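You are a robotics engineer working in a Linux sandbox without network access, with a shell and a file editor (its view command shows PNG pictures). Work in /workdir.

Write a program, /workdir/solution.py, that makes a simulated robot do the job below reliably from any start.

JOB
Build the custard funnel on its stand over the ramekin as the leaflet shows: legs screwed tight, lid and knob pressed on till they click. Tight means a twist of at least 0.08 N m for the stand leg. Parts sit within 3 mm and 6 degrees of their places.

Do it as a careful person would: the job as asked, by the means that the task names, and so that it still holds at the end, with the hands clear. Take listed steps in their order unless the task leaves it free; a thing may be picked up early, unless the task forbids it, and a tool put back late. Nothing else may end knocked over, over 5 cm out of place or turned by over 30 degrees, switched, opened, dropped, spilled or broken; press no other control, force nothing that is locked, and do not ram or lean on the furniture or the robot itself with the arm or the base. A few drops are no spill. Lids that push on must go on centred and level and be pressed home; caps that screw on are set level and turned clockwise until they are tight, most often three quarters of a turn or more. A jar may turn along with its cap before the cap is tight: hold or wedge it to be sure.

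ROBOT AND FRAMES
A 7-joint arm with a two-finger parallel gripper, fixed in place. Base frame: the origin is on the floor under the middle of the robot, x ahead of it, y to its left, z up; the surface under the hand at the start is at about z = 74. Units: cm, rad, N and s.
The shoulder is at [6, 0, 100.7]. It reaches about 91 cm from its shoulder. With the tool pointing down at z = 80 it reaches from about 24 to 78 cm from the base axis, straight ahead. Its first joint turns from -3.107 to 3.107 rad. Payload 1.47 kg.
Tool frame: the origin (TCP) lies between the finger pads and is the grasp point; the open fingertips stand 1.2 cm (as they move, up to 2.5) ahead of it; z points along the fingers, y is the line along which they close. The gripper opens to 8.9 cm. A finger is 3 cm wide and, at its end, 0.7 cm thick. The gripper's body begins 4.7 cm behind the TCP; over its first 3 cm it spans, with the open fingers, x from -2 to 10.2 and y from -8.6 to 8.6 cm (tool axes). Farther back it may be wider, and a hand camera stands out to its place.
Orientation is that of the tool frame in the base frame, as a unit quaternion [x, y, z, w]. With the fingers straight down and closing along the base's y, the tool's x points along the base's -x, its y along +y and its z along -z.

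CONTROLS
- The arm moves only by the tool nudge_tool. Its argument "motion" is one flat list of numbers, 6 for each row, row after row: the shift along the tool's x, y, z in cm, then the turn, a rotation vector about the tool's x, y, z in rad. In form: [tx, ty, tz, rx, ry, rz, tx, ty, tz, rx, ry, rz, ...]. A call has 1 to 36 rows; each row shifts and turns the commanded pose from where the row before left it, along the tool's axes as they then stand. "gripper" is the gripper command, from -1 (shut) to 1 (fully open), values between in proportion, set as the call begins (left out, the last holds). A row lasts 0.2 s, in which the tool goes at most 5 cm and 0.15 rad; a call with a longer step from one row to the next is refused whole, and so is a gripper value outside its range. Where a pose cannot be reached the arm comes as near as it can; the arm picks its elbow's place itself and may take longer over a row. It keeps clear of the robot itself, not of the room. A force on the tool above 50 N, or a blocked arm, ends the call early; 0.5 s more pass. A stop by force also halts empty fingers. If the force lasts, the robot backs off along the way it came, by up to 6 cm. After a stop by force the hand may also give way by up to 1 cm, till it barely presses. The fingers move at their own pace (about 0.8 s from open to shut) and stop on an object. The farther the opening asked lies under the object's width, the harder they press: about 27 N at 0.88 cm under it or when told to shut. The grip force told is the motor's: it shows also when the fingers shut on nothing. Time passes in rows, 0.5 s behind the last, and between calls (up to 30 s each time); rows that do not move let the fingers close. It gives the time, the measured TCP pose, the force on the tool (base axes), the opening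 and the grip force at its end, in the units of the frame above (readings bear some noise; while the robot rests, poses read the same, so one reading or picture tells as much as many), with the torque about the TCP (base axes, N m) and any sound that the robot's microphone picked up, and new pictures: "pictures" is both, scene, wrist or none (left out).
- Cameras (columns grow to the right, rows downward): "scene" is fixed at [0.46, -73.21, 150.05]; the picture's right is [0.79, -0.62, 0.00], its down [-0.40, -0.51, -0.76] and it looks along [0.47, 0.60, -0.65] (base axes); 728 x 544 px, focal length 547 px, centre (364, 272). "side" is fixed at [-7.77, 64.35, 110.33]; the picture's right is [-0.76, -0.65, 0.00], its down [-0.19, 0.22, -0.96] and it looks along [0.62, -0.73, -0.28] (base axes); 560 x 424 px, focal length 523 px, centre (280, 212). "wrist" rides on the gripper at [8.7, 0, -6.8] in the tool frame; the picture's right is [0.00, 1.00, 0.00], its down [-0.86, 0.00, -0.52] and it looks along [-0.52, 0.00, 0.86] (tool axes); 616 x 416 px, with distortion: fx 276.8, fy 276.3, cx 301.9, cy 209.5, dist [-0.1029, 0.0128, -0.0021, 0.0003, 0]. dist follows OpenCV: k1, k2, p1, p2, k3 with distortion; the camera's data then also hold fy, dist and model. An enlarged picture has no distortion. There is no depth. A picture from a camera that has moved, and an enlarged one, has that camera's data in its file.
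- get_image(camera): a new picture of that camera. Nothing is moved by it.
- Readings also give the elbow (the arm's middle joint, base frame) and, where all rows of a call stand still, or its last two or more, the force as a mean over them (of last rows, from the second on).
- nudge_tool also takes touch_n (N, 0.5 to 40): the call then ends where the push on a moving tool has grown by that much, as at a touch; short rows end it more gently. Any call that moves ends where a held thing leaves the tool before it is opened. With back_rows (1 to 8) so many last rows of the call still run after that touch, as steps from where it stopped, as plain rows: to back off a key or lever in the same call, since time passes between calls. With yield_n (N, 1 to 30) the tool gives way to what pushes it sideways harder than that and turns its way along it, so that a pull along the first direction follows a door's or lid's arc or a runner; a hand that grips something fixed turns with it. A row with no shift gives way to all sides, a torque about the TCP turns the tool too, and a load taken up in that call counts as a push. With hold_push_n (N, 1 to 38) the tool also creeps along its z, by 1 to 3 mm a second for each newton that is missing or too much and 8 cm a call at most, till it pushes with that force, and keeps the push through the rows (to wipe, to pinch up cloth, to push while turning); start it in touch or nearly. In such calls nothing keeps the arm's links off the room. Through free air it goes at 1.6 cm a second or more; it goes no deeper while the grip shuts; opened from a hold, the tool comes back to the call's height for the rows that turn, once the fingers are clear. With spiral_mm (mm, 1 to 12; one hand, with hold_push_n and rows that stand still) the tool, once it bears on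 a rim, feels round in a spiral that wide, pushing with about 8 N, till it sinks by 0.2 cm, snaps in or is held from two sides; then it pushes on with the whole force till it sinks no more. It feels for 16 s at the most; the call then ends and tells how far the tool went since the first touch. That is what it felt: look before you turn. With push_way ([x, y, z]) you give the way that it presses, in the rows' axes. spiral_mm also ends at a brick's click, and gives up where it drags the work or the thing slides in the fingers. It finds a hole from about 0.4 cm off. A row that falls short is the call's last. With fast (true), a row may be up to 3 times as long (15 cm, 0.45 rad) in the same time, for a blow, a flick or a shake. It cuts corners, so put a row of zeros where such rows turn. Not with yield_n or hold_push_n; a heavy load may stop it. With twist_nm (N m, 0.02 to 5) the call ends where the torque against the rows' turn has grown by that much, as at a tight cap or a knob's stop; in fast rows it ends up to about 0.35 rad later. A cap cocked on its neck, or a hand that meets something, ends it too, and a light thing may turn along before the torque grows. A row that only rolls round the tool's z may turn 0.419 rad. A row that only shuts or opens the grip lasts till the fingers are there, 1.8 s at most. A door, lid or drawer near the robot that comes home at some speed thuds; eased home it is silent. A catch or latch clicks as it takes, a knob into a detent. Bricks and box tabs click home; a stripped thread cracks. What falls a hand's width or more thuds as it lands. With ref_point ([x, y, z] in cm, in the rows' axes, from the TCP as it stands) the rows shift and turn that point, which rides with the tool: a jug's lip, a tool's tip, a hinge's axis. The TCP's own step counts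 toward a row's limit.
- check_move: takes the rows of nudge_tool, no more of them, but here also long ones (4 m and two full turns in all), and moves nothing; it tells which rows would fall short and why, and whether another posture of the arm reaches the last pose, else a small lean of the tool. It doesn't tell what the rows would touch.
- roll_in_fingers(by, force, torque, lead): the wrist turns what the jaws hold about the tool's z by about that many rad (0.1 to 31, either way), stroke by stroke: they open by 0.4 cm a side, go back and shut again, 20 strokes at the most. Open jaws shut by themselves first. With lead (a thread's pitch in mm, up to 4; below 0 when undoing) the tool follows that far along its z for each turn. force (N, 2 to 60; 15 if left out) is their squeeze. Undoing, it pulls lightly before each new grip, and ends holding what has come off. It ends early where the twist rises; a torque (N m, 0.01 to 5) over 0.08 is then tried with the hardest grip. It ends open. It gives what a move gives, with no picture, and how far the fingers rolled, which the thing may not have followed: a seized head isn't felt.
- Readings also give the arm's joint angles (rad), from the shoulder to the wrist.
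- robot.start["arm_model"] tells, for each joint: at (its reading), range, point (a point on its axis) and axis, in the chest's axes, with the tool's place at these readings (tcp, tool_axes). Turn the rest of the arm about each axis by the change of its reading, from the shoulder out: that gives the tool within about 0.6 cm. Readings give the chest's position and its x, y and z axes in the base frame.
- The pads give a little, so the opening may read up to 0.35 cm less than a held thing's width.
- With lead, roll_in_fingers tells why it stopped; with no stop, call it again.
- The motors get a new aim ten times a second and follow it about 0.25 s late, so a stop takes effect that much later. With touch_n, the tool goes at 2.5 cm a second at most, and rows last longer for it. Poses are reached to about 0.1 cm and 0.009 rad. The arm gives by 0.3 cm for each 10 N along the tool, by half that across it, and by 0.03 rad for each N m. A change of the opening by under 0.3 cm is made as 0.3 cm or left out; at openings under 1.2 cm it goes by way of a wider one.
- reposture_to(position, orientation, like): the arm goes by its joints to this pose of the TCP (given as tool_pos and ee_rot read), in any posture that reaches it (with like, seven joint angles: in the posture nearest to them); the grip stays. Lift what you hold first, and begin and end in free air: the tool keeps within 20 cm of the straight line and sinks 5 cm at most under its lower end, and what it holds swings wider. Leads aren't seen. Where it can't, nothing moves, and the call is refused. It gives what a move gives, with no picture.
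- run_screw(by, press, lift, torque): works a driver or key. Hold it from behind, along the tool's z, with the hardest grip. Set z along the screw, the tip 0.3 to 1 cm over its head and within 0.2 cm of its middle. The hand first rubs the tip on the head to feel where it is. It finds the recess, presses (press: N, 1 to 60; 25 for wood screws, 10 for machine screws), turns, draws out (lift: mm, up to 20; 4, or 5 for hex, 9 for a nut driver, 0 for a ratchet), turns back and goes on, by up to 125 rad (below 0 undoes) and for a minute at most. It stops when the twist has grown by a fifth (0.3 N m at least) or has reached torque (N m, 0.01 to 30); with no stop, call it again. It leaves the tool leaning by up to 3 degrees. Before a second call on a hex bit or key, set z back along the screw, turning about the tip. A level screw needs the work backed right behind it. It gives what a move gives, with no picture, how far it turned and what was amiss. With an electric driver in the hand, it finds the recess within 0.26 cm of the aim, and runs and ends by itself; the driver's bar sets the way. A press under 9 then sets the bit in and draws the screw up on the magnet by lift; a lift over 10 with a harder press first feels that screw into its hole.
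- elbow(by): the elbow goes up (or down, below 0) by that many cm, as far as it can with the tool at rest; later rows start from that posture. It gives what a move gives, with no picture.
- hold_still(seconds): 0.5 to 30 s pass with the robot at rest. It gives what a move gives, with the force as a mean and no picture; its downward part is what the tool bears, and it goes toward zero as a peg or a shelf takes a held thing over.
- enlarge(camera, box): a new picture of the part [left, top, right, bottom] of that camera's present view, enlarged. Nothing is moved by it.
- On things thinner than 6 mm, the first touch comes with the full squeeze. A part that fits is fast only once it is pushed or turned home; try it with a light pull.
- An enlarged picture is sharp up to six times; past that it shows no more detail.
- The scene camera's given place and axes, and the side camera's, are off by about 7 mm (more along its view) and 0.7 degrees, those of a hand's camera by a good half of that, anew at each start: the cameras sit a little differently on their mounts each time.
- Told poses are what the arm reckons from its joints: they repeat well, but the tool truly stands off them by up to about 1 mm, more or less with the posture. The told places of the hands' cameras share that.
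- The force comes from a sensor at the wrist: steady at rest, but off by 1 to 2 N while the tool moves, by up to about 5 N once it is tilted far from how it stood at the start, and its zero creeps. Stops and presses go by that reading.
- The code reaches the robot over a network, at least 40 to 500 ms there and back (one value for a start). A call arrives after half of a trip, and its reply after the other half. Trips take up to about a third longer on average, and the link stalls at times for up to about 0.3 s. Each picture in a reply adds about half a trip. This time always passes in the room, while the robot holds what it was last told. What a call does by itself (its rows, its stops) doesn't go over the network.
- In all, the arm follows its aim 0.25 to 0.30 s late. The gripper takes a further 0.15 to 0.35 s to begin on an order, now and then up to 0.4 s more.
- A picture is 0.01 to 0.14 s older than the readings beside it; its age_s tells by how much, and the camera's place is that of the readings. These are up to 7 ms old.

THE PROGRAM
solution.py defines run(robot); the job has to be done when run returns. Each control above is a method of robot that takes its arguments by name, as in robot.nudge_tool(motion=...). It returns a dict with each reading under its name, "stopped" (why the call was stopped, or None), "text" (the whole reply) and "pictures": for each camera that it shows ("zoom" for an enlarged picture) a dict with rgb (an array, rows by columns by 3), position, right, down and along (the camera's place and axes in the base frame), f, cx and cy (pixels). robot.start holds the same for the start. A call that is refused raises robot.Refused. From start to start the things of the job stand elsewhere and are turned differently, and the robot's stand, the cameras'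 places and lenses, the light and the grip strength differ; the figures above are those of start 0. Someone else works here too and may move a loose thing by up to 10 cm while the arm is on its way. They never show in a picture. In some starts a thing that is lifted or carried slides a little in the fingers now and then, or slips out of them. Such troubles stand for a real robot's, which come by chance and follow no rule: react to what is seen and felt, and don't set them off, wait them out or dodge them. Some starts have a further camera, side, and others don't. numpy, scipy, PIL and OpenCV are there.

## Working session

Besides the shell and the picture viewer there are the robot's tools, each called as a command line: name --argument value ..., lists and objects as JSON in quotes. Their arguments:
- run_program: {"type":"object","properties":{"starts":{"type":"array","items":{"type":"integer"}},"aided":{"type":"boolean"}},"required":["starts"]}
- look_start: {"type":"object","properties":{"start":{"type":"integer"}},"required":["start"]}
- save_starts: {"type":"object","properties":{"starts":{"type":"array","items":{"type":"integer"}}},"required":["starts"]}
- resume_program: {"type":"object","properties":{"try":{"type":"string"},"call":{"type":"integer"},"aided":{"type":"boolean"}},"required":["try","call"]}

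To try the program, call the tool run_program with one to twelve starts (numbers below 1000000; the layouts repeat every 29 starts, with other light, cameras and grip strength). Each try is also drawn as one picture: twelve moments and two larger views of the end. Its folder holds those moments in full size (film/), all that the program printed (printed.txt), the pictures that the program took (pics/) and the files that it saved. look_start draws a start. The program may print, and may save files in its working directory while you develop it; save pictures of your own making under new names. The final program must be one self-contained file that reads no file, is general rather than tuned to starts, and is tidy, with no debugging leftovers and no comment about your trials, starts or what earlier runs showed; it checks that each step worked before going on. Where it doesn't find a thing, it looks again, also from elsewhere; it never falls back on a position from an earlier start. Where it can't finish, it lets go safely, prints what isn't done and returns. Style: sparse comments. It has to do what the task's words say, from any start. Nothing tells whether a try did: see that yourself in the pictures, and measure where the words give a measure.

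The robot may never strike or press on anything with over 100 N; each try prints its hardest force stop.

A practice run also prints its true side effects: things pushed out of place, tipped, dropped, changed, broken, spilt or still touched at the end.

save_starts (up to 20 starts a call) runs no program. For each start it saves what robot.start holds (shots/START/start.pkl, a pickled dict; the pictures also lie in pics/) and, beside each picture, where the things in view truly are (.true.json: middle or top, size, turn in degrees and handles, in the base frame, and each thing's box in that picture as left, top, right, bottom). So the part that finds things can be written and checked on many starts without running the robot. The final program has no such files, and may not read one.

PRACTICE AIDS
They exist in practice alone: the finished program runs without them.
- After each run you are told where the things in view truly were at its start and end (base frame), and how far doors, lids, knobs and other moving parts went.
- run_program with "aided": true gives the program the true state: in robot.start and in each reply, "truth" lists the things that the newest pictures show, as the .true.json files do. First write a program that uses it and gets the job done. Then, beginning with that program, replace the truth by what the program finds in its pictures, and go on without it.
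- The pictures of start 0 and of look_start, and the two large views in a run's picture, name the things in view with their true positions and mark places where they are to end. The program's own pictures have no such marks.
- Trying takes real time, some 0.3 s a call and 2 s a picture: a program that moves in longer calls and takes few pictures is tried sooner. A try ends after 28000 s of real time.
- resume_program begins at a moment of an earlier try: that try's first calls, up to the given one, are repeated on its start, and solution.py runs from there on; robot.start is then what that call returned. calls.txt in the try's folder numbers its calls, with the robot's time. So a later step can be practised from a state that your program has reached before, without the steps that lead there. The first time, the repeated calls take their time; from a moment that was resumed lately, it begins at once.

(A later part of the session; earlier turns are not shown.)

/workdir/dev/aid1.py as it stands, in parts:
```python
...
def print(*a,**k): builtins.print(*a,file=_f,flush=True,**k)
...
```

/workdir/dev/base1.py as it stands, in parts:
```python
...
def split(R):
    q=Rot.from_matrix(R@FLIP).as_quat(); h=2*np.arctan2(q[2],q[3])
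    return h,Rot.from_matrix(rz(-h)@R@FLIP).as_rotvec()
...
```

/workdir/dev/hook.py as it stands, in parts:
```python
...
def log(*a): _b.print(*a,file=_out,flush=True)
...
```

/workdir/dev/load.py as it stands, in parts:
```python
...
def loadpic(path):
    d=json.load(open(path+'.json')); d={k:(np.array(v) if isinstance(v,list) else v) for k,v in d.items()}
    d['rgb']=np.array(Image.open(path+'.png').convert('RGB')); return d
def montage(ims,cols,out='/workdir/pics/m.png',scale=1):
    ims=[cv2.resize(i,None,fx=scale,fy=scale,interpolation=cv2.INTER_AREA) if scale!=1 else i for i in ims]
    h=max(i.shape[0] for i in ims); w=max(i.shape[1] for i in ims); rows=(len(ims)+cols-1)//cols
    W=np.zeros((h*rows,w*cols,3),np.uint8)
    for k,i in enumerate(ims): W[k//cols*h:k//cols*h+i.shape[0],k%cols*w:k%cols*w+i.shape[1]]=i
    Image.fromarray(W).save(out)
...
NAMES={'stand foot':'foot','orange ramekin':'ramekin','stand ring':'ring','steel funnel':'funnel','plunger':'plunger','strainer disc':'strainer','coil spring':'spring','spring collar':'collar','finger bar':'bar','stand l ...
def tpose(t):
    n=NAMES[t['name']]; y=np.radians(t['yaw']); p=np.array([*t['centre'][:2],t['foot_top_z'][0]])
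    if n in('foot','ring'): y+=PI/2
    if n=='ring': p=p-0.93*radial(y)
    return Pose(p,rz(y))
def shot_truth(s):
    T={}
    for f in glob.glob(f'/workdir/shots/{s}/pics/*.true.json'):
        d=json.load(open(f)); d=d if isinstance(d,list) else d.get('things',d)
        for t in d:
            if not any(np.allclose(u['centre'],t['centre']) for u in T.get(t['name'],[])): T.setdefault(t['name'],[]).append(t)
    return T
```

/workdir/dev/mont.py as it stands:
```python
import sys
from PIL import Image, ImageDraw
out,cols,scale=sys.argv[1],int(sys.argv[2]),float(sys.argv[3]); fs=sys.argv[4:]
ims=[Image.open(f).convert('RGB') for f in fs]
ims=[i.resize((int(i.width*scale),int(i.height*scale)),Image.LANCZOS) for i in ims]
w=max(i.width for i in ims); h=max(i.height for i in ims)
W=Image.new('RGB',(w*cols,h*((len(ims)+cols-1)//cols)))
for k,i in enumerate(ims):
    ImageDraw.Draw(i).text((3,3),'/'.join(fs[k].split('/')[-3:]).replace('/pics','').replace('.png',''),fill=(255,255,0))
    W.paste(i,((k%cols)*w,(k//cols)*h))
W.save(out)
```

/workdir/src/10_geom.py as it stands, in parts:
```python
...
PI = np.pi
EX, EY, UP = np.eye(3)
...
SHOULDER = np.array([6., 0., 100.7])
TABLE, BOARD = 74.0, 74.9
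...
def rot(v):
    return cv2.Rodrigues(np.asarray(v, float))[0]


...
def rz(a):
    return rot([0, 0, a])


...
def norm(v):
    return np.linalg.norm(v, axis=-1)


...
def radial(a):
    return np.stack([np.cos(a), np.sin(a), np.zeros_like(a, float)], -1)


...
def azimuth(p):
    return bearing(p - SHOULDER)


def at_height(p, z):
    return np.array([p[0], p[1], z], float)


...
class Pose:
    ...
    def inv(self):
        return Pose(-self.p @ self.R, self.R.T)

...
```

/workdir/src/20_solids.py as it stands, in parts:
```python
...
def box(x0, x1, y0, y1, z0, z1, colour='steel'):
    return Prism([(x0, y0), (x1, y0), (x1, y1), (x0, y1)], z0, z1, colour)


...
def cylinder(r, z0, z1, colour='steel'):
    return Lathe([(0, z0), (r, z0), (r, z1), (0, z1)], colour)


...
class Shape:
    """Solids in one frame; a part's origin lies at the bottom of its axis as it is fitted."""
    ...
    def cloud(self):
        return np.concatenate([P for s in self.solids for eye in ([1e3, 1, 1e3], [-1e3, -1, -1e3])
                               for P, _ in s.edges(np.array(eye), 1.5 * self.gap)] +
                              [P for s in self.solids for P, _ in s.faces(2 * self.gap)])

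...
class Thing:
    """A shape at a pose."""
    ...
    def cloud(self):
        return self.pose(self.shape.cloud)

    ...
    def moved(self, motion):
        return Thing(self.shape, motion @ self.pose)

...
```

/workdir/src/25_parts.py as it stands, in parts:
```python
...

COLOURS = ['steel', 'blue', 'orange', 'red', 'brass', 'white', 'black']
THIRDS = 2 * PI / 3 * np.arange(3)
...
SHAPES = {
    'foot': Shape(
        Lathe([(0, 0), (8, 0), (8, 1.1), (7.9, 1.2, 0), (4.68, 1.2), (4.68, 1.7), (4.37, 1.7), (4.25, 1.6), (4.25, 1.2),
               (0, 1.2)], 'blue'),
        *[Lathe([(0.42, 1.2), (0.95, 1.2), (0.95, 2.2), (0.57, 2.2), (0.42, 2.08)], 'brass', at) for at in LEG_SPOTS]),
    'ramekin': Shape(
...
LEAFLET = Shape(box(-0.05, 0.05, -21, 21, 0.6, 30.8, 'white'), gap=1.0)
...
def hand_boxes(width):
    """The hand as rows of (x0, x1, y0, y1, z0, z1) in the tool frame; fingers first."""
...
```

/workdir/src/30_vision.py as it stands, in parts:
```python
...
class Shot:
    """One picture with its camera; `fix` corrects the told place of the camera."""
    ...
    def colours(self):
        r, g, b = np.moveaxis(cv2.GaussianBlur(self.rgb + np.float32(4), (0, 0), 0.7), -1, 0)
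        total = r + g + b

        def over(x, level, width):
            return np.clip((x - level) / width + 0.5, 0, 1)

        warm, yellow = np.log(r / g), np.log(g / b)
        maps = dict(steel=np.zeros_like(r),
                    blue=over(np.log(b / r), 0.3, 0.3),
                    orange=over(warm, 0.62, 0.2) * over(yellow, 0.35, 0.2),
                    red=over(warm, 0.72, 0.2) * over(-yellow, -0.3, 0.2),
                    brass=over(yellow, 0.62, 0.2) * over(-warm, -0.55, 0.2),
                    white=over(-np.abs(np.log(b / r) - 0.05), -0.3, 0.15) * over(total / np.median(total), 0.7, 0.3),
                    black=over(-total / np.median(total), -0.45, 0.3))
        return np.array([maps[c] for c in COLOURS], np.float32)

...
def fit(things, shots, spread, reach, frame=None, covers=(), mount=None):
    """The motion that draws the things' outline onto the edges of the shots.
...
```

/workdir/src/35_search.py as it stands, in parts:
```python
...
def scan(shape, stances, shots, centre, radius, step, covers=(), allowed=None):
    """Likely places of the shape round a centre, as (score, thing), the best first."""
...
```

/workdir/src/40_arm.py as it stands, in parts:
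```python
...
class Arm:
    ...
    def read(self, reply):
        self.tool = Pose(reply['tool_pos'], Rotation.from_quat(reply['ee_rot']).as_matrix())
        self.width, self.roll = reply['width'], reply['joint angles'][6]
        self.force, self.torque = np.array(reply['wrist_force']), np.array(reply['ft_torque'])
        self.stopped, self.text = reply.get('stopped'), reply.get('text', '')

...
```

```bash
cd /workdir && sed -i '/a\[2\] = b\[2\]/d' src/40_arm.py && cut -c1-230 runs/012_start3/out.txt; for s in 8 9 12; do grep -v '^  #' runs/012_start$s/out.txt | cut -c1-250; grep -A1 "by" runs/012_start$s/out.txt | cut -c1-200; done; ls runs/012_start3/pics | grep png; python3 dev/mont.py pics/m.png 2 1 runs/012_start3/pics/0{09,11,13}_wrist.png runs/012_start12/pics/0{07,09}_wrist.png runs/012_start9/pics/007_wrist.png
```

```text
  #2 t1.2 n2  [ 41.07  25.6  110.03] F [0.2 0.2 0.1] Mz -0.01 w 8.87 j [-0.01  0.    1.47 -2.51] 
[(np.float64(0.7), array([39., -4., 74.])), (np.float64(0.39), array([42., -2., 74.])), (np.float64(0.38), array([42., 30., 74.]))] [39.6, -4.5, 75.1] 0.9622716903686523
  #4 t7.3 n22  [ 45.17  27.75 109.93] F [ 0.1 -0.1 -0.2] Mz 0.01 w 8.87 j [ 0.25  0.15  0.81 -0.11] 
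  #5 t8.3 n0 {'by': 15} [ 45.17  27.75 109.95] F [-0.2 -0.2 -0.3] Mz 0.0 w 8.87 j [ 0.25  0.15  0.81 -0.11] ['out of reach, approached as far as the arm can: row 1']
  #7 t10.7 n8  [ 53.67   5.55 110.03] F [ 0.1  0.  -0.3] Mz -0.02 w 8.87 j [ 0.04  0.03  0.78 -0.02] 
  #9 t13.1 n8  [ 50.53 -17.95 110.05] F [ 0.  -0.5 -0.3] Mz 0.01 w 8.87 j [-0.15 -0.09  0.8   0.07] 
  #11 t15.7 n9  [ 36.45 -37.05 109.98] F [ 0.2 -0.6  0.3] Mz 0.01 w 8.87 j [-0.35 -0.22  0.81  0.16] 
[(np.float64(0.69), array([ 50., -12.,  74.])), (np.float64(0.45), array([43., 23., 74.])), (np.float64(0.4), array([ 32., -49.,  74.]))] [48.7, -10.7, 75.1] 0.8272242546081543
  #5 t8.5 n0 {'by': 15} [ 32.1  -40.28 110.01] F [-0.1 -0.1 -0.1] Mz -0.01 w 8.88 j [-0.41 -0.26  0.82  0.19] ['out of reach, approached as far as the arm can: row 1']
  #7 t11.2 n9  [ 48.17 -22.76 110.13] F [-0.3 -0.1  0.3] Mz 0.01 w 8.88 j [-0.22 -0.13  0.8   0.1 ] 
[(np.float64(0.66), array([35., 40., 74.])), (np.float64(0.42), array([ 7., 61., 74.])), (np.float64(0.36), array([35., 44., 74.]))] [34.0, 40.8, 75.1] 0.7232718467712402
  #5 t9.3 n0 {'by': 15} [ 52.87  10.46 110.02] F [ 0.1  0.4 -0.7] Mz -0.02 w 8.88 j [-0.14 -0.09  0.8   0.07] ['out of reach, approached as far as the arm can: row 1']
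  #7 t12.0 n8  [ 42.14  31.68 110.06] F [-0.2  0.4 -1. ] Mz -0.03 w 8.88 j [ 0.08  0.04  0.79 -0.03] 
[(np.float64(0.7), array([ 34., -15.,  74.])), (np.float64(0.41), array([35., 20., 74.])), (np.float64(0.37), array([ 30., -52.,  74.]))] [35.2, -15.3, 75.1] 0.619504451751709
  #5 t8.1 n0 {'by': 15} [ 21.96 -45.3  110.02] F [ 0.1 -0.2 -0.1] Mz 0.0 w 8.89 j [-0.26 -0.14  0.81  0.11] ['out of reach, approached as far as the arm can: row 1']
  #7 t10.9 n8  [ 41.65 -32.06 109.84] F [ 0.1  0.  -0.3] Mz 0.0 w 8.89 j [-0.03 -0.04  0.79  0.03] 
000_scene.png
000_side.png
000_wrist.png
001_wrist.png
003_scene.png
007_wrist.png
009_wrist.png
012_wrist.png
014_wrist.pngTraceback (most recent call last):
  File "/workdir/dev/mont.py", line 4, in <module>
    ims=[Image.open(f).convert('RGB') for f in fs]
         ~~~~~~~~~~^^^
    fp = builtins.open(filename, "rb")
FileNotFoundError: [Errno 2] No such file or directory: 'runs/012_start3/pics/011_wrist.png'
```

```bash
cd /workdir && cat >> dev/load.py <<'E'
def loadrun(d):
    d='/workdir/runs/'+d; R=pickle.load(open(d+'/log.pkl','rb'))
    fs=[f[:-4] for f in sorted(glob.glob(d+'/pics/*.png'),key=lambda f:int(os.path.basename(f).split('_')[0])) if not os.path.basename(f).startswith('000_')]
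    fs=fs[len(fs)-len(R):]
    for r,f in zip(R,fs): r['file']=f; r['tool']=Pose(r['p'],Rotation.from_quat(r['q']).as_matrix())
    return R
def recshot(r,fix=Pose()):
    if 'pic' not in r: r['pic']=loadpic(r['file'])
    f=Thing(Shape(*[box(*b) for b in hand_boxes(r['w'])[:9]+0.06*np.array([-1,1]*3)]),r['tool'])
    return Shot(r['pic'],fix,[f]) if r['cam']=='wrist' else Shot(r['pic'])
E
cat > /tmp/a.py <<'E'
exec(open('dev/load.py').read())
ims=[]
for s,idx in ((3,(0,2,3)),(12,(0,1)),(9,(0,))):
    R=[r for r in loadrun(f'012_start{s}') if r['tag']=='wide']
    ims+=[recshot(R[i]).rgb for i in idx]
montage(ims,2)
E
python3 /tmp/a.py
```

```text
(no output)
```

View /workdir/pics/m.png

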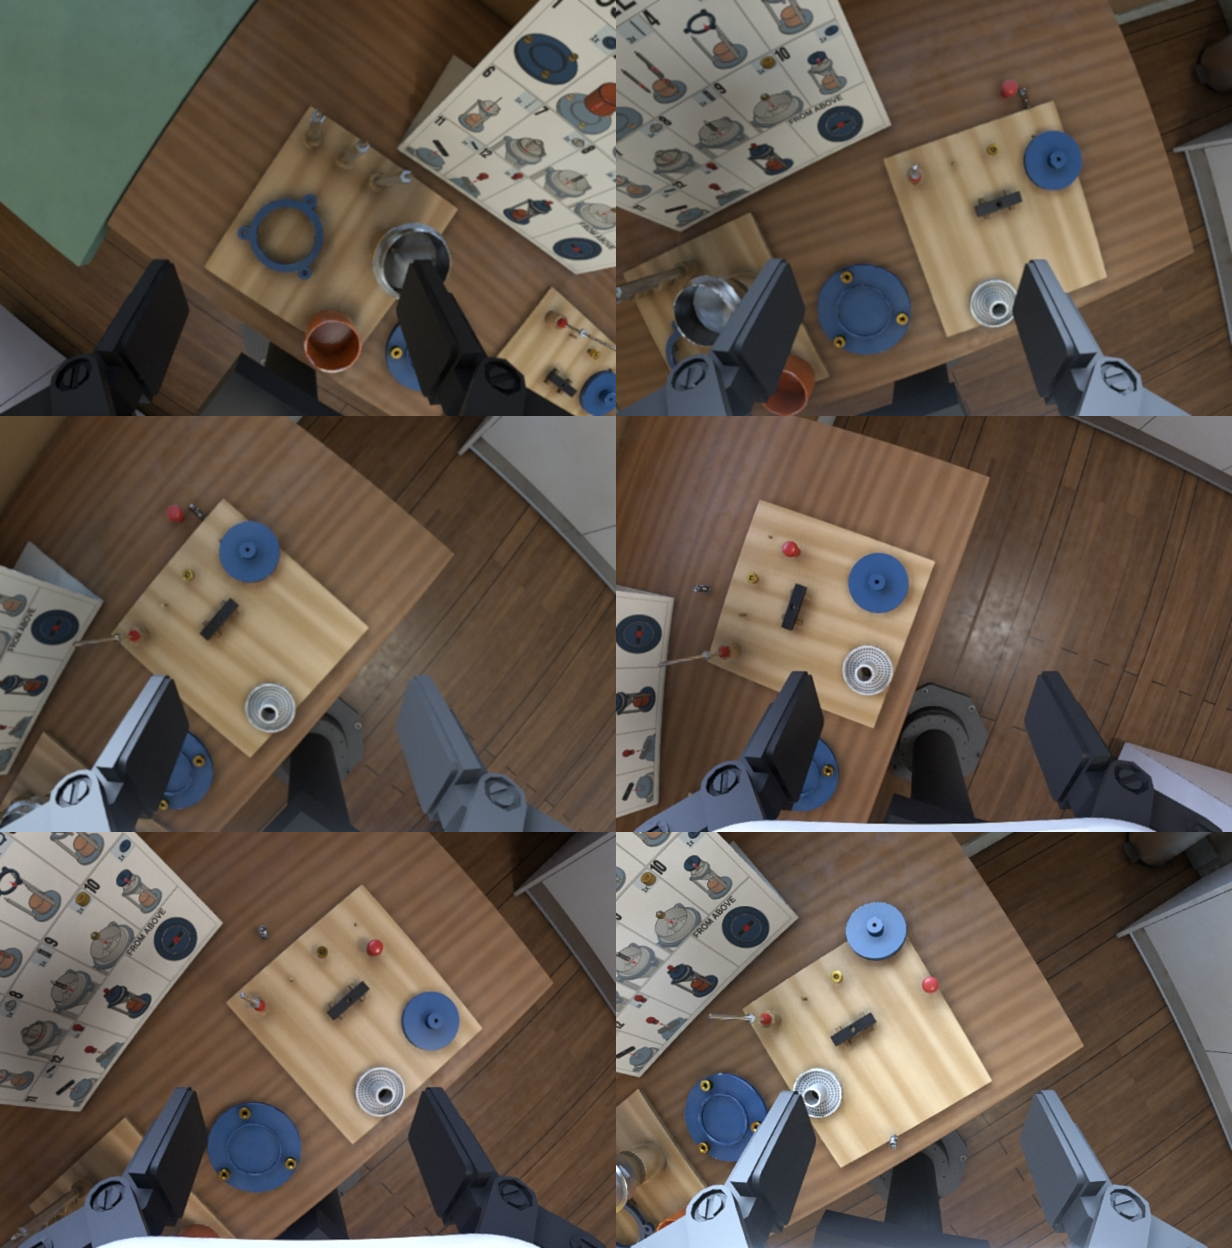

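```bash
cd /workdir && python3 - <<'E'
s=open('src/30_vision.py').read()
s=s.replace("""        warm, yellow = np.log(r / g), np.log(g / b)
        maps = dict(steel=np.zeros_like(r),
                    blue=over(np.log(b / r), 0.3, 0.3),""","""        warm, yellow, cool = np.log(r / g), np.log(g / b), np.log(b / r)
        around = cv2.medianBlur(np.uint8(np.clip(100 * cool + 128, 0, 255)), min(int(self.f[0] / 10), 254) | 1)
        maps = dict(steel=np.zeros_like(r),
                    speck=over(cool - (around - 128.) / 100, 0.2, 0.3) * over(-cool, -0.3, 0.2),
                    blue=over(cool, 0.3, 0.3),""").replace("np.abs(np.log(b / r) - 0.05)","np.abs(cool - 0.05)")
open('src/30_vision.py','w').write(s)
s=open('src/25_parts.py').read()
s=s.replace("['steel', 'blue'","['steel', 'speck', 'blue'")
open('src/25_parts.py','w').write(s)
E
cat > dev/t_scan.py <<'E'
exec(open('dev/load.py').read())
import time
def stance(shape,level,tilt=0,yaw=0):
    R=rz(yaw)@rot([0,tilt,0]); p=-R@shape.middle*[1,1,0]
    return Pose(p+UP*(level-(shape.cloud@R.T)[:,2].min()),R)
SP=Shape(cylinder(.6,0,3.2,'speck'))
for run in sys.argv[1:]:
    R=loadrun(run); shots=[recshot(r) for r in R if r['tag']=='wide']
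    T={}
    for r in R:
        for n in set(t['name'] for t in r['truth']):
            l=[t for t in r['truth'] if t['name']==n]
            if len(l)>len(T.get(n,[])): T[n]=l
    F=np.array(T['stand foot'][0]['centre']); print(run)
    a=azimuth(F); t0=time.time()
    c=scan(LEAFLET,[Pose(TABLE*UP,rz(a+d)@rot([0,.533,0])) for d in np.arange(-.9,.91,.1)],shots,F+20*radial(a),18,1.5)
    leaf=c[0][1]; leaf=leaf.moved(fit([leaf],shots,[2,2,.3,0,0,.1],1.5))
    print('  leaflet',[round(s,2) for s,t in c[:3]],leaf.middle,np.degrees(leaf.pose.yaw)-90,T['funnel leaflet'][0]['centre'],T['funnel leaflet'][0]['yaw'],round(time.time()-t0,1))
    found=[leaf]
    def allowed(P):
        q=leaf.pose.inv(P); r=norm((P-SHOULDER)[:,:2])
        return ((q[:,0]<0)|(abs(q[:,1])>21))&(r>20)&(r<88)
    for n,levels,yaws,step in (('foot',[74],np.arange(6)*PI/9,.8),('ring',[75.9],np.arange(10)*PI/15,.6),('lid',[74.9,74],[0],.6),('ramekin',[74.9,74],[0],.6),('strainer',[74.9,74],[0],.5),('bar',[75.7],np.arange(16)*PI/16,.5),('knob',[74.9,74],[0],.3),('collar',[75.7],[0],.3),('plunger',[75],[0],.3),('funnel',[75.2],[0],.5),('leg',[75],[0],.3),('spring',[74.9,74],[0],.3)):
        t0=time.time(); sh=SP if n=='spring' else SHAPES[n]
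        tr=[tpose(t)(sh.middle) if t['tilt']<20 else np.array(t['centre']) for k,v in T.items() if NAMES.get(k)==n for t in v]
        st=[stance(sh,l,0,y) for l in levels for y in yaws]
        if n=='spring': st+=[stance(sh,74,PI/2,y) for y in np.arange(4)*PI/4]
        cen,rad=(ringp,22) if n in('funnel','leg') else (F,55)
        c=scan(sh,st,shots,cen,rad,step,allowed=allowed)
        if n=='ring': ringp=c[0][1].pose.p
        c=[(s,t) for s,t in c if all(norm((t.middle-u.middle)[:2])>u.shape.size/2 for u in found[1:] if u.shape not in (SHAPES['leg'],SHAPES['plunger'],SHAPES['bar'])) and all(norm((t.middle-u.middle)[:2])>2 for u in found)]
        print('  %-8s'%n,' '.join('%.2f(%.1f)'%(s,min(norm((t.middle-q)[:2]) for q in tr)) for s,t in c[:5]),' %.1fs'%(time.time()-t0))
        found+=[t for s,t in c[:len(tr)]]
E
python3 dev/t_scan.py 012_start3 012_start8 & python3 dev/t_scan.py 012_start9 012_start12 > /tmp/o2; wait; cat /tmp/o2
```

```text
012_start3
  leaflet [np.float64(0.92), np.float64(0.67), np.float64(0.59)] [73.186  1.655 88.084] -86.84710946563854 [74.9, 1.1, 87.3] -87.0 2.5
  foot     0.40(33.7) 0.35(39.5) 0.25(43.0) 0.24(41.1) 0.20(40.6)  2.4s
  ring     0.27(71.4) 0.21(67.1) 0.21(69.4) 0.20(72.7) 0.20(69.6)  3.7s
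  lid      0.21(40.9) 0.16(67.9) 0.15(75.8) 0.13(48.6) 0.13(44.1)  0.5s
  ramekin  0.10(10.1) 0.08(10.7) 0.04(8.3) 0.02(13.0)  0.1s
  strainer 0.87(0.4) 0.36(46.2) 0.36(43.2) 0.36(49.2) 0.35(40.2)  1.8s
  bar      0.59(78.3) 0.48(56.5) 0.46(78.0) 0.46(0.6) 0.43(80.8)  2.5s
  knob     0.56(0.6) 0.21(20.8) 0.13(2.4) 0.09(17.1) 0.08(3.0)  0.2s
  collar   0.32(0.4)  0.1s
  plunger  0.28(0.5) 0.06(17.3) 0.05(19.6) 0.03(3.7)  0.1s
  funnel   0.14(36.3) 0.13(30.1) 0.10(26.5) 0.10(32.3) 0.09(38.8)  0.4s
  leg      0.15(0.6) 0.15(2.7) 0.12(1.4) 0.09(15.4) 0.09(4.4)  0.4s
  spring   0.51(16.7) 0.46(19.4) 0.33(0.3) 0.30(78.7) 0.25(82.2)  1.7s
012_start8
  leaflet [np.float64(0.85), np.float64(0.64), np.float64(0.64)] [76.493 -9.794 87.556] -79.57916529021584 [78.4, -10.1, 87.3] -80.0 2.3
  foot     0.38(37.7) 0.37(39.0) 0.25(42.9) 0.24(39.1) 0.23(38.5)  4.9s
  ring     0.26(70.2) 0.25(72.7) 0.25(13.6) 0.25(65.2) 0.24(72.3)  7.5s
  lid      0.29(25.1) 0.28(66.0) 0.26(61.5) 0.24(27.8) 0.24(31.0)  1.1s
  ramekin  0.57(1.3) 0.15(3.1) 0.13(4.4) 0.12(6.5) 0.10(10.0)  0.2s
  strainer 0.51(21.4) 0.50(27.5) 0.49(25.9) 0.48(33.0) 0.48(20.9)  2.8s
  bar      0.58(79.3) 0.58(77.4) 0.53(66.3) 0.50(59.1) 0.48(69.6)  4.6s
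  knob     0.32(0.9) 0.09(4.7) 0.07(10.2) 0.05(7.1) 0.05(8.0)  0.1s
  collar     0.1s
  plunger  0.08(16.3) 0.02(9.8)  0.1s
  funnel   0.42(0.9) 0.14(30.1) 0.11(12.5) 0.09(38.7) 0.08(11.5)  0.6s
  leg      0.21(0.9) 0.16(0.5) 0.15(2.6) 0.14(36.6) 0.12(8.3)  0.6s
  spring   0.34(76.7) 0.33(0.9) 0.29(11.3) 0.29(79.1) 0.28(14.4)  0.9s
012_start9
  leaflet [np.float64(0.83), np.float64(0.66), np.float64(0.63)] [58.571 53.872 87.398] -36.63058744394295 [59.5, 54.8, 87.3] -37.0 2.2
  foot     0.38(35.1) 0.36(42.2) 0.25(24.3) 0.24(45.8) 0.21(43.4)  4.1s
  ring     0.30(76.2) 0.23(25.2) 0.21(79.2) 0.21(25.0) 0.19(76.2)  5.3s
  lid      0.21(92.5) 0.18(50.7) 0.16(48.2) 0.15(51.1) 0.15(70.8)  0.8s
  ramekin  0.77(0.4) 0.22(3.4) 0.21(3.1) 0.17(2.6) 0.11(8.4)  0.2s
  strainer 0.44(52.3) 0.41(40.4) 0.40(37.9) 0.37(35.1) 0.36(43.4)  2.7s
  bar      0.35(44.1) 0.35(23.5) 0.35(56.5) 0.34(50.0) 0.33(56.2)  1.9s
  knob     0.64(0.8) 0.13(3.4) 0.07(4.4)  0.1s
  collar   0.05(1.7) 0.04(41.8) 0.04(42.8) 0.02(43.4) 0.01(4.1)  0.1s
  plunger  0.06(28.4)  0.1s
  funnel   0.45(0.4) 0.09(24.9) 0.08(20.7) 0.08(21.9) 0.08(27.2)  0.7s
  leg      0.20(0.6) 0.20(0.6) 0.17(0.6) 0.16(27.8) 0.13(3.6)  0.7s
  spring   0.27(65.7) 0.27(49.8) 0.26(21.6) 0.25(72.0) 0.24(75.9)  1.8s
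012_start12
  leaflet [np.float64(0.87), np.float64(0.7), np.float64(0.67)] [ 71.139 -15.369  87.207] -81.97085584808991 [73.1, -14.9, 87.3] -82.0 2.3
  foot     0.36(37.0) 0.28(36.0) 0.27(37.5) 0.23(37.6) 0.22(40.1)  3.5s
  ring     0.49(0.4) 0.21(3.9) 0.18(3.2) 0.17(17.7) 0.17(69.9)  5.5s
  lid      0.18(68.3) 0.17(36.4) 0.17(43.9) 0.16(55.3) 0.16(66.5)  0.8s
  ramekin  0.70(0.0) 0.23(3.2) 0.19(3.5) 0.13(11.0) 0.11(10.1)  0.2s
  strainer 0.41(51.8) 0.38(43.8) 0.38(15.9) 0.36(40.8) 0.35(53.8)  1.9s
  bar      0.57(70.4) 0.56(72.2) 0.46(0.1) 0.43(28.1) 0.39(65.5)  3.4s
  knob     0.53(0.1) 0.10(3.4) 0.08(9.3)  0.1s
  collar   0.36(0.3) 0.06(1.5) 0.05(1.9)  0.1s
  plunger  0.05(14.0) 0.03(28.0) 0.03(22.1) 0.03(16.1)  0.1s
  funnel   0.44(0.3) 0.15(33.1) 0.11(10.3) 0.09(14.4) 0.08(18.7)  0.5s
  leg      0.23(1.2) 0.17(4.1) 0.17(1.1) 0.16(0.4) 0.14(7.9)  0.4s
  spring   0.57(0.1) 0.51(18.0) 0.42(78.3) 0.41(53.8) 0.29(74.3)  1.7s
```

```bash
cd /workdir && sed -i 's/q=leaf.pose.inv(P); r=/q=leaf.pose.inv(P+74*UP); r=/; s/\[round(s,2) for s,t in c\[:3\]\]/np.array([s for s,t in c[:3]])/' dev/t_scan.py && python3 dev/t_scan.py 012_start3 012_start8 > /tmp/o1 & cd /workdir; sleep 0.5; python3 dev/t_scan.py 012_start9 012_start12 > /tmp/o2; wait; cat /tmp/o1 /tmp/o2 | grep -v leaflet
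```

```text
012_start3
  foot     0.72(0.8) 0.40(33.7) 0.35(39.5) 0.33(4.0) 0.29(4.0)  4.3s
  ring     0.68(0.6) 0.27(71.4) 0.21(67.1) 0.21(69.4) 0.20(72.7)  6.9s
  lid      0.90(0.5) 0.36(3.0) 0.32(2.6) 0.30(4.1) 0.27(3.7)  1.0s
  ramekin  0.68(0.8) 0.19(3.1) 0.19(2.9) 0.16(6.0) 0.15(6.4)  0.2s
  strainer 0.87(0.4) 0.39(25.0) 0.36(46.2) 0.36(40.0) 0.36(43.2)  2.6s
  bar      0.59(78.3) 0.49(53.6) 0.48(56.5) 0.46(78.0) 0.46(50.0)  5.2s
  knob     0.56(0.6) 0.21(20.8) 0.13(2.4) 0.09(17.1) 0.08(3.0)  0.2s
  collar   0.32(0.4) 0.05(42.2) 0.05(29.3) 0.04(5.4)  0.2s
  plunger  0.28(0.5) 0.06(17.3) 0.05(19.6)  0.1s
  funnel   0.41(0.7) 0.14(36.3) 0.13(30.1) 0.10(26.5) 0.10(32.3)  0.6s
  leg      0.15(0.6) 0.15(2.7) 0.13(23.2) 0.13(20.4) 0.12(1.4)  0.6s
  spring   0.51(16.7) 0.46(19.4) 0.33(0.3) 0.30(78.7) 0.28(71.8)  3.6s
012_start8
  foot     0.79(0.8) 0.40(3.2) 0.40(4.0) 0.38(37.7) 0.37(39.0)  7.2s
  ring     0.68(0.9) 0.26(70.2) 0.25(72.7) 0.25(13.6) 0.25(64.8)  11.9s
  lid      0.78(0.7) 0.37(3.6) 0.36(17.3) 0.33(2.6) 0.30(2.6)  1.7s
  ramekin  0.57(1.3) 0.15(3.1) 0.13(4.4) 0.12(6.5) 0.10(10.0)  0.2s
  strainer 0.78(1.0) 0.51(21.4) 0.50(27.5) 0.49(33.9) 0.49(25.9)  4.0s
  bar      0.58(79.3) 0.58(77.4) 0.53(66.3) 0.50(59.1) 0.48(69.6)  7.4s
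  knob     0.32(0.9) 0.19(21.8) 0.09(4.7) 0.09(25.6) 0.07(10.2)  0.2s
  collar   0.05(30.2) 0.05(38.8)  0.1s
  plunger  0.08(16.3) 0.02(9.8)  0.1s
  funnel   0.42(0.9) 0.14(30.1) 0.11(12.5) 0.09(38.7) 0.08(11.5)  0.6s
  leg      0.21(0.9) 0.16(0.5) 0.15(2.6) 0.14(36.6) 0.12(8.3)  0.6s
  spring   0.34(76.7) 0.33(0.9) 0.29(11.3) 0.29(79.1) 0.28(14.4)  1.4s
012_start9
  foot     0.77(0.0) 0.41(4.1) 0.40(3.6) 0.38(35.1) 0.36(42.2)  5.4s
  ring     0.73(0.6) 0.30(76.2) 0.24(2.7) 0.24(42.7) 0.24(43.3)  8.1s
  lid      0.86(0.9) 0.32(3.8) 0.29(3.8) 0.28(3.0) 0.25(33.1)  1.2s
  ramekin  0.77(0.4) 0.22(3.4) 0.21(3.1) 0.17(2.6) 0.11(8.4)  0.2s
  strainer 0.92(0.4) 0.44(52.3) 0.41(40.4) 0.40(37.9) 0.39(3.3)  3.6s
  bar      0.38(41.0) 0.38(30.0) 0.36(19.9) 0.35(44.1) 0.35(31.9)  3.6s
  knob     0.64(0.8) 0.24(26.7) 0.13(3.4) 0.08(24.5) 0.07(4.4)  0.2s
  collar   0.35(0.6) 0.12(8.1) 0.06(2.3) 0.05(6.6) 0.05(5.3)  0.2s
  plunger  0.45(0.7) 0.06(28.4) 0.06(10.7) 0.05(3.0) 0.04(19.6)  0.2s
  funnel   0.45(0.4) 0.09(24.9) 0.08(12.4) 0.08(20.7) 0.08(21.9)  0.6s
  leg      0.20(0.6) 0.20(0.6) 0.17(0.6) 0.16(27.8) 0.13(3.6)  0.7s
  spring   0.58(19.2) 0.55(20.5) 0.46(0.3) 0.29(7.9) 0.27(65.7)  3.1s
012_start12
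  foot     0.69(0.0) 0.36(37.0) 0.31(3.4) 0.31(3.3) 0.29(4.1)  6.0s
  ring     0.49(0.4) 0.30(72.2) 0.21(73.0) 0.21(3.9) 0.20(72.6)  9.5s
  lid      0.97(0.2) 0.39(3.1) 0.29(3.5) 0.29(3.0) 0.28(14.6)  1.3s
  ramekin  0.70(0.0) 0.23(3.2) 0.19(3.5) 0.13(11.0) 0.11(10.1)  0.2s
  strainer 0.87(0.4) 0.41(51.8) 0.38(43.8) 0.38(15.9) 0.36(40.8)  2.9s
  bar      0.57(70.4) 0.56(72.2) 0.46(0.1) 0.43(28.1) 0.39(65.5)  5.8s
  knob     0.53(0.1) 0.28(20.6) 0.10(3.4) 0.09(23.5) 0.08(9.3)  0.2s
  collar   0.36(0.3) 0.06(1.5) 0.06(32.4) 0.05(43.2) 0.05(1.9)  0.2s
  plunger  0.40(0.3) 0.05(3.4) 0.05(14.0) 0.04(3.8) 0.03(28.0)  0.2s
  funnel   0.44(0.3) 0.15(33.1) 0.11(10.3) 0.09(22.2) 0.09(14.4)  0.5s
  leg      0.23(1.2) 0.17(4.1) 0.17(1.1) 0.16(0.4) 0.14(7.9)  0.4s
  spring   0.57(0.1) 0.51(18.0) 0.47(17.2) 0.42(78.3) 0.41(53.8)  3.3s
```

```bash
cd /workdir && cat > /tmp/a.py <<'E'
exec(open('dev/load.py').read())
O={}
for s in range(20):
    T=shot_truth(s)
    for b,ns in (('funnel stand board',('stand ring','steel funnel','stand leg')),('funnel valve board',('plunger','spring collar','finger bar'))):
        if b not in T: continue
        B=T[b][0]; P=Pose(at_height(B['centre'],74),rz(np.radians(B['yaw']+90))); O.setdefault(b,[]).append(B['size'])
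        for n in ns:
            q=sorted([list(P.inv(tpose(t).p))+[np.degrees(tpose(t).yaw-P.yaw)] for t in T.get(n,[])],key=lambda v:v[1])
            if n=='stand leg' and len(q)<3: continue
            for i,v in enumerate(q): O.setdefault(n+str(i),[]).append(v)
for k,v in O.items(): print(k,len(v),np.median(v,0),np.std(v,0))
E
python3 /tmp/a.py; grep -E "^(turn|rest|tight)" runs/008_start0/out.txt | head -9 | cut -c1-260
```

```text
funnel stand board 11 [30.  32.   5.5] [0. 0. 0.]
stand ring0 11 [-3.476  6.494  1.9    0.   ] [0.056 0.041 0.    0.   ]
steel funnel0 11 [  4.031  -8.799   1.2   -90.   ] [0.051 0.041 0.    0.   ]
stand leg0 11 [ 11.495  -0.497   1.    -90.   ] [0.038 0.077 0.    0.   ]
stand leg1 11 [ 11.499   5.498   1.    -90.   ] [0.045 0.083 0.    0.   ]
stand leg2 11 [ 11.504  11.512   1.    -90.   ] [0.075 0.084 0.    0.   ]
funnel valve board 9 [30.  32.   3.3] [0. 0. 0.]
plunger0 9 [ 11.51   11.003   1.    -90.   ] [0.046 0.065 0.    0.   ]
spring collar0 9 [ 11.5  -2.    1.7 -90. ] [0.023 0.071 0.    0.   ]
finger bar0 9 [  3.      0.035   1.7   -90.   ] [0.026 0.034 0.    0.   ]
turn t 180.6 p [43.6  -5.27 89.33] h -2.765 [0. 0.] F [-0.6 -0.1  2.9] M [-0.03 -0.07  0.02] w 1.39 26.7 j7 2.557 
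turn t 191.0 p [43.6  -5.32 89.15] h -2.753 [-0.002  0.   ] F [-1.8  0.3  5. ] M [ 0.   -0.02  0.  ] w 1.39 26.7 j7 2.557 
turn t 201.3 p [43.55 -5.28 88.88] h -2.741 [ 0.002 -0.002] F [-3.7 -1.4  5.6] M [-0.01  0.02  0.  ] w 1.39 26.9 j7 2.56 
turn t 211.5 p [43.58 -5.3  88.59] h -2.743 [ 0.002 -0.002] F [-2.9 -0.1  4.7] M [ 0.05 -0.07  0.01] w 1.39 27.4 j7 2.566 
turn t 221.3 p [43.6  -5.34 88.29] h -1.738 [ 0.    -0.003] F [-0.2  0.2  0.3] M [-0.05 -0.04 -0.13] w 1.39 27.4 j7 1.583 ['stopped in row 13: the torque grew by the amount asked; the commanded pose is now the measured one']
rest t 222.5 p [43.6  -5.33 88.29] h -1.736 [ 0.    -0.003] F [-0.2  0.1  0. ] M [-0.04 -0.05 -0.13] w 1.39 26.8 j7 1.583 ['mean force: [-0.19, 0.17, 0.06]']
tight t 223.6 p [43.61 -5.34 88.29] h -1.751 [ 0.    -0.003] F [-1.3  0.4  0.8] M [-0.07 -0.04 -0.13] w 1.39 26.8 j7 1.595 ['stopped in row 3: the torque grew by the amount asked; the commanded pose is now the measured one']
rest t 224.8 p [43.61 -5.34 88.29] h -1.749 [ 0.    -0.003] F [-1.   0.2  0.3] M [-0.05 -0.07 -0.09] w 1.39 26.7 j7 1.593 ['mean force: [-0.9, 0.3, 0.35]']
turn t 250.0 p [ 45.51 -16.53  89.32] h -3.044 [0.002 0.002] F [ 1.8 -2.2  0.9] M [ 0.11 -0.05  0.  ] w 1.39 27.6 j7 2.648 
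```

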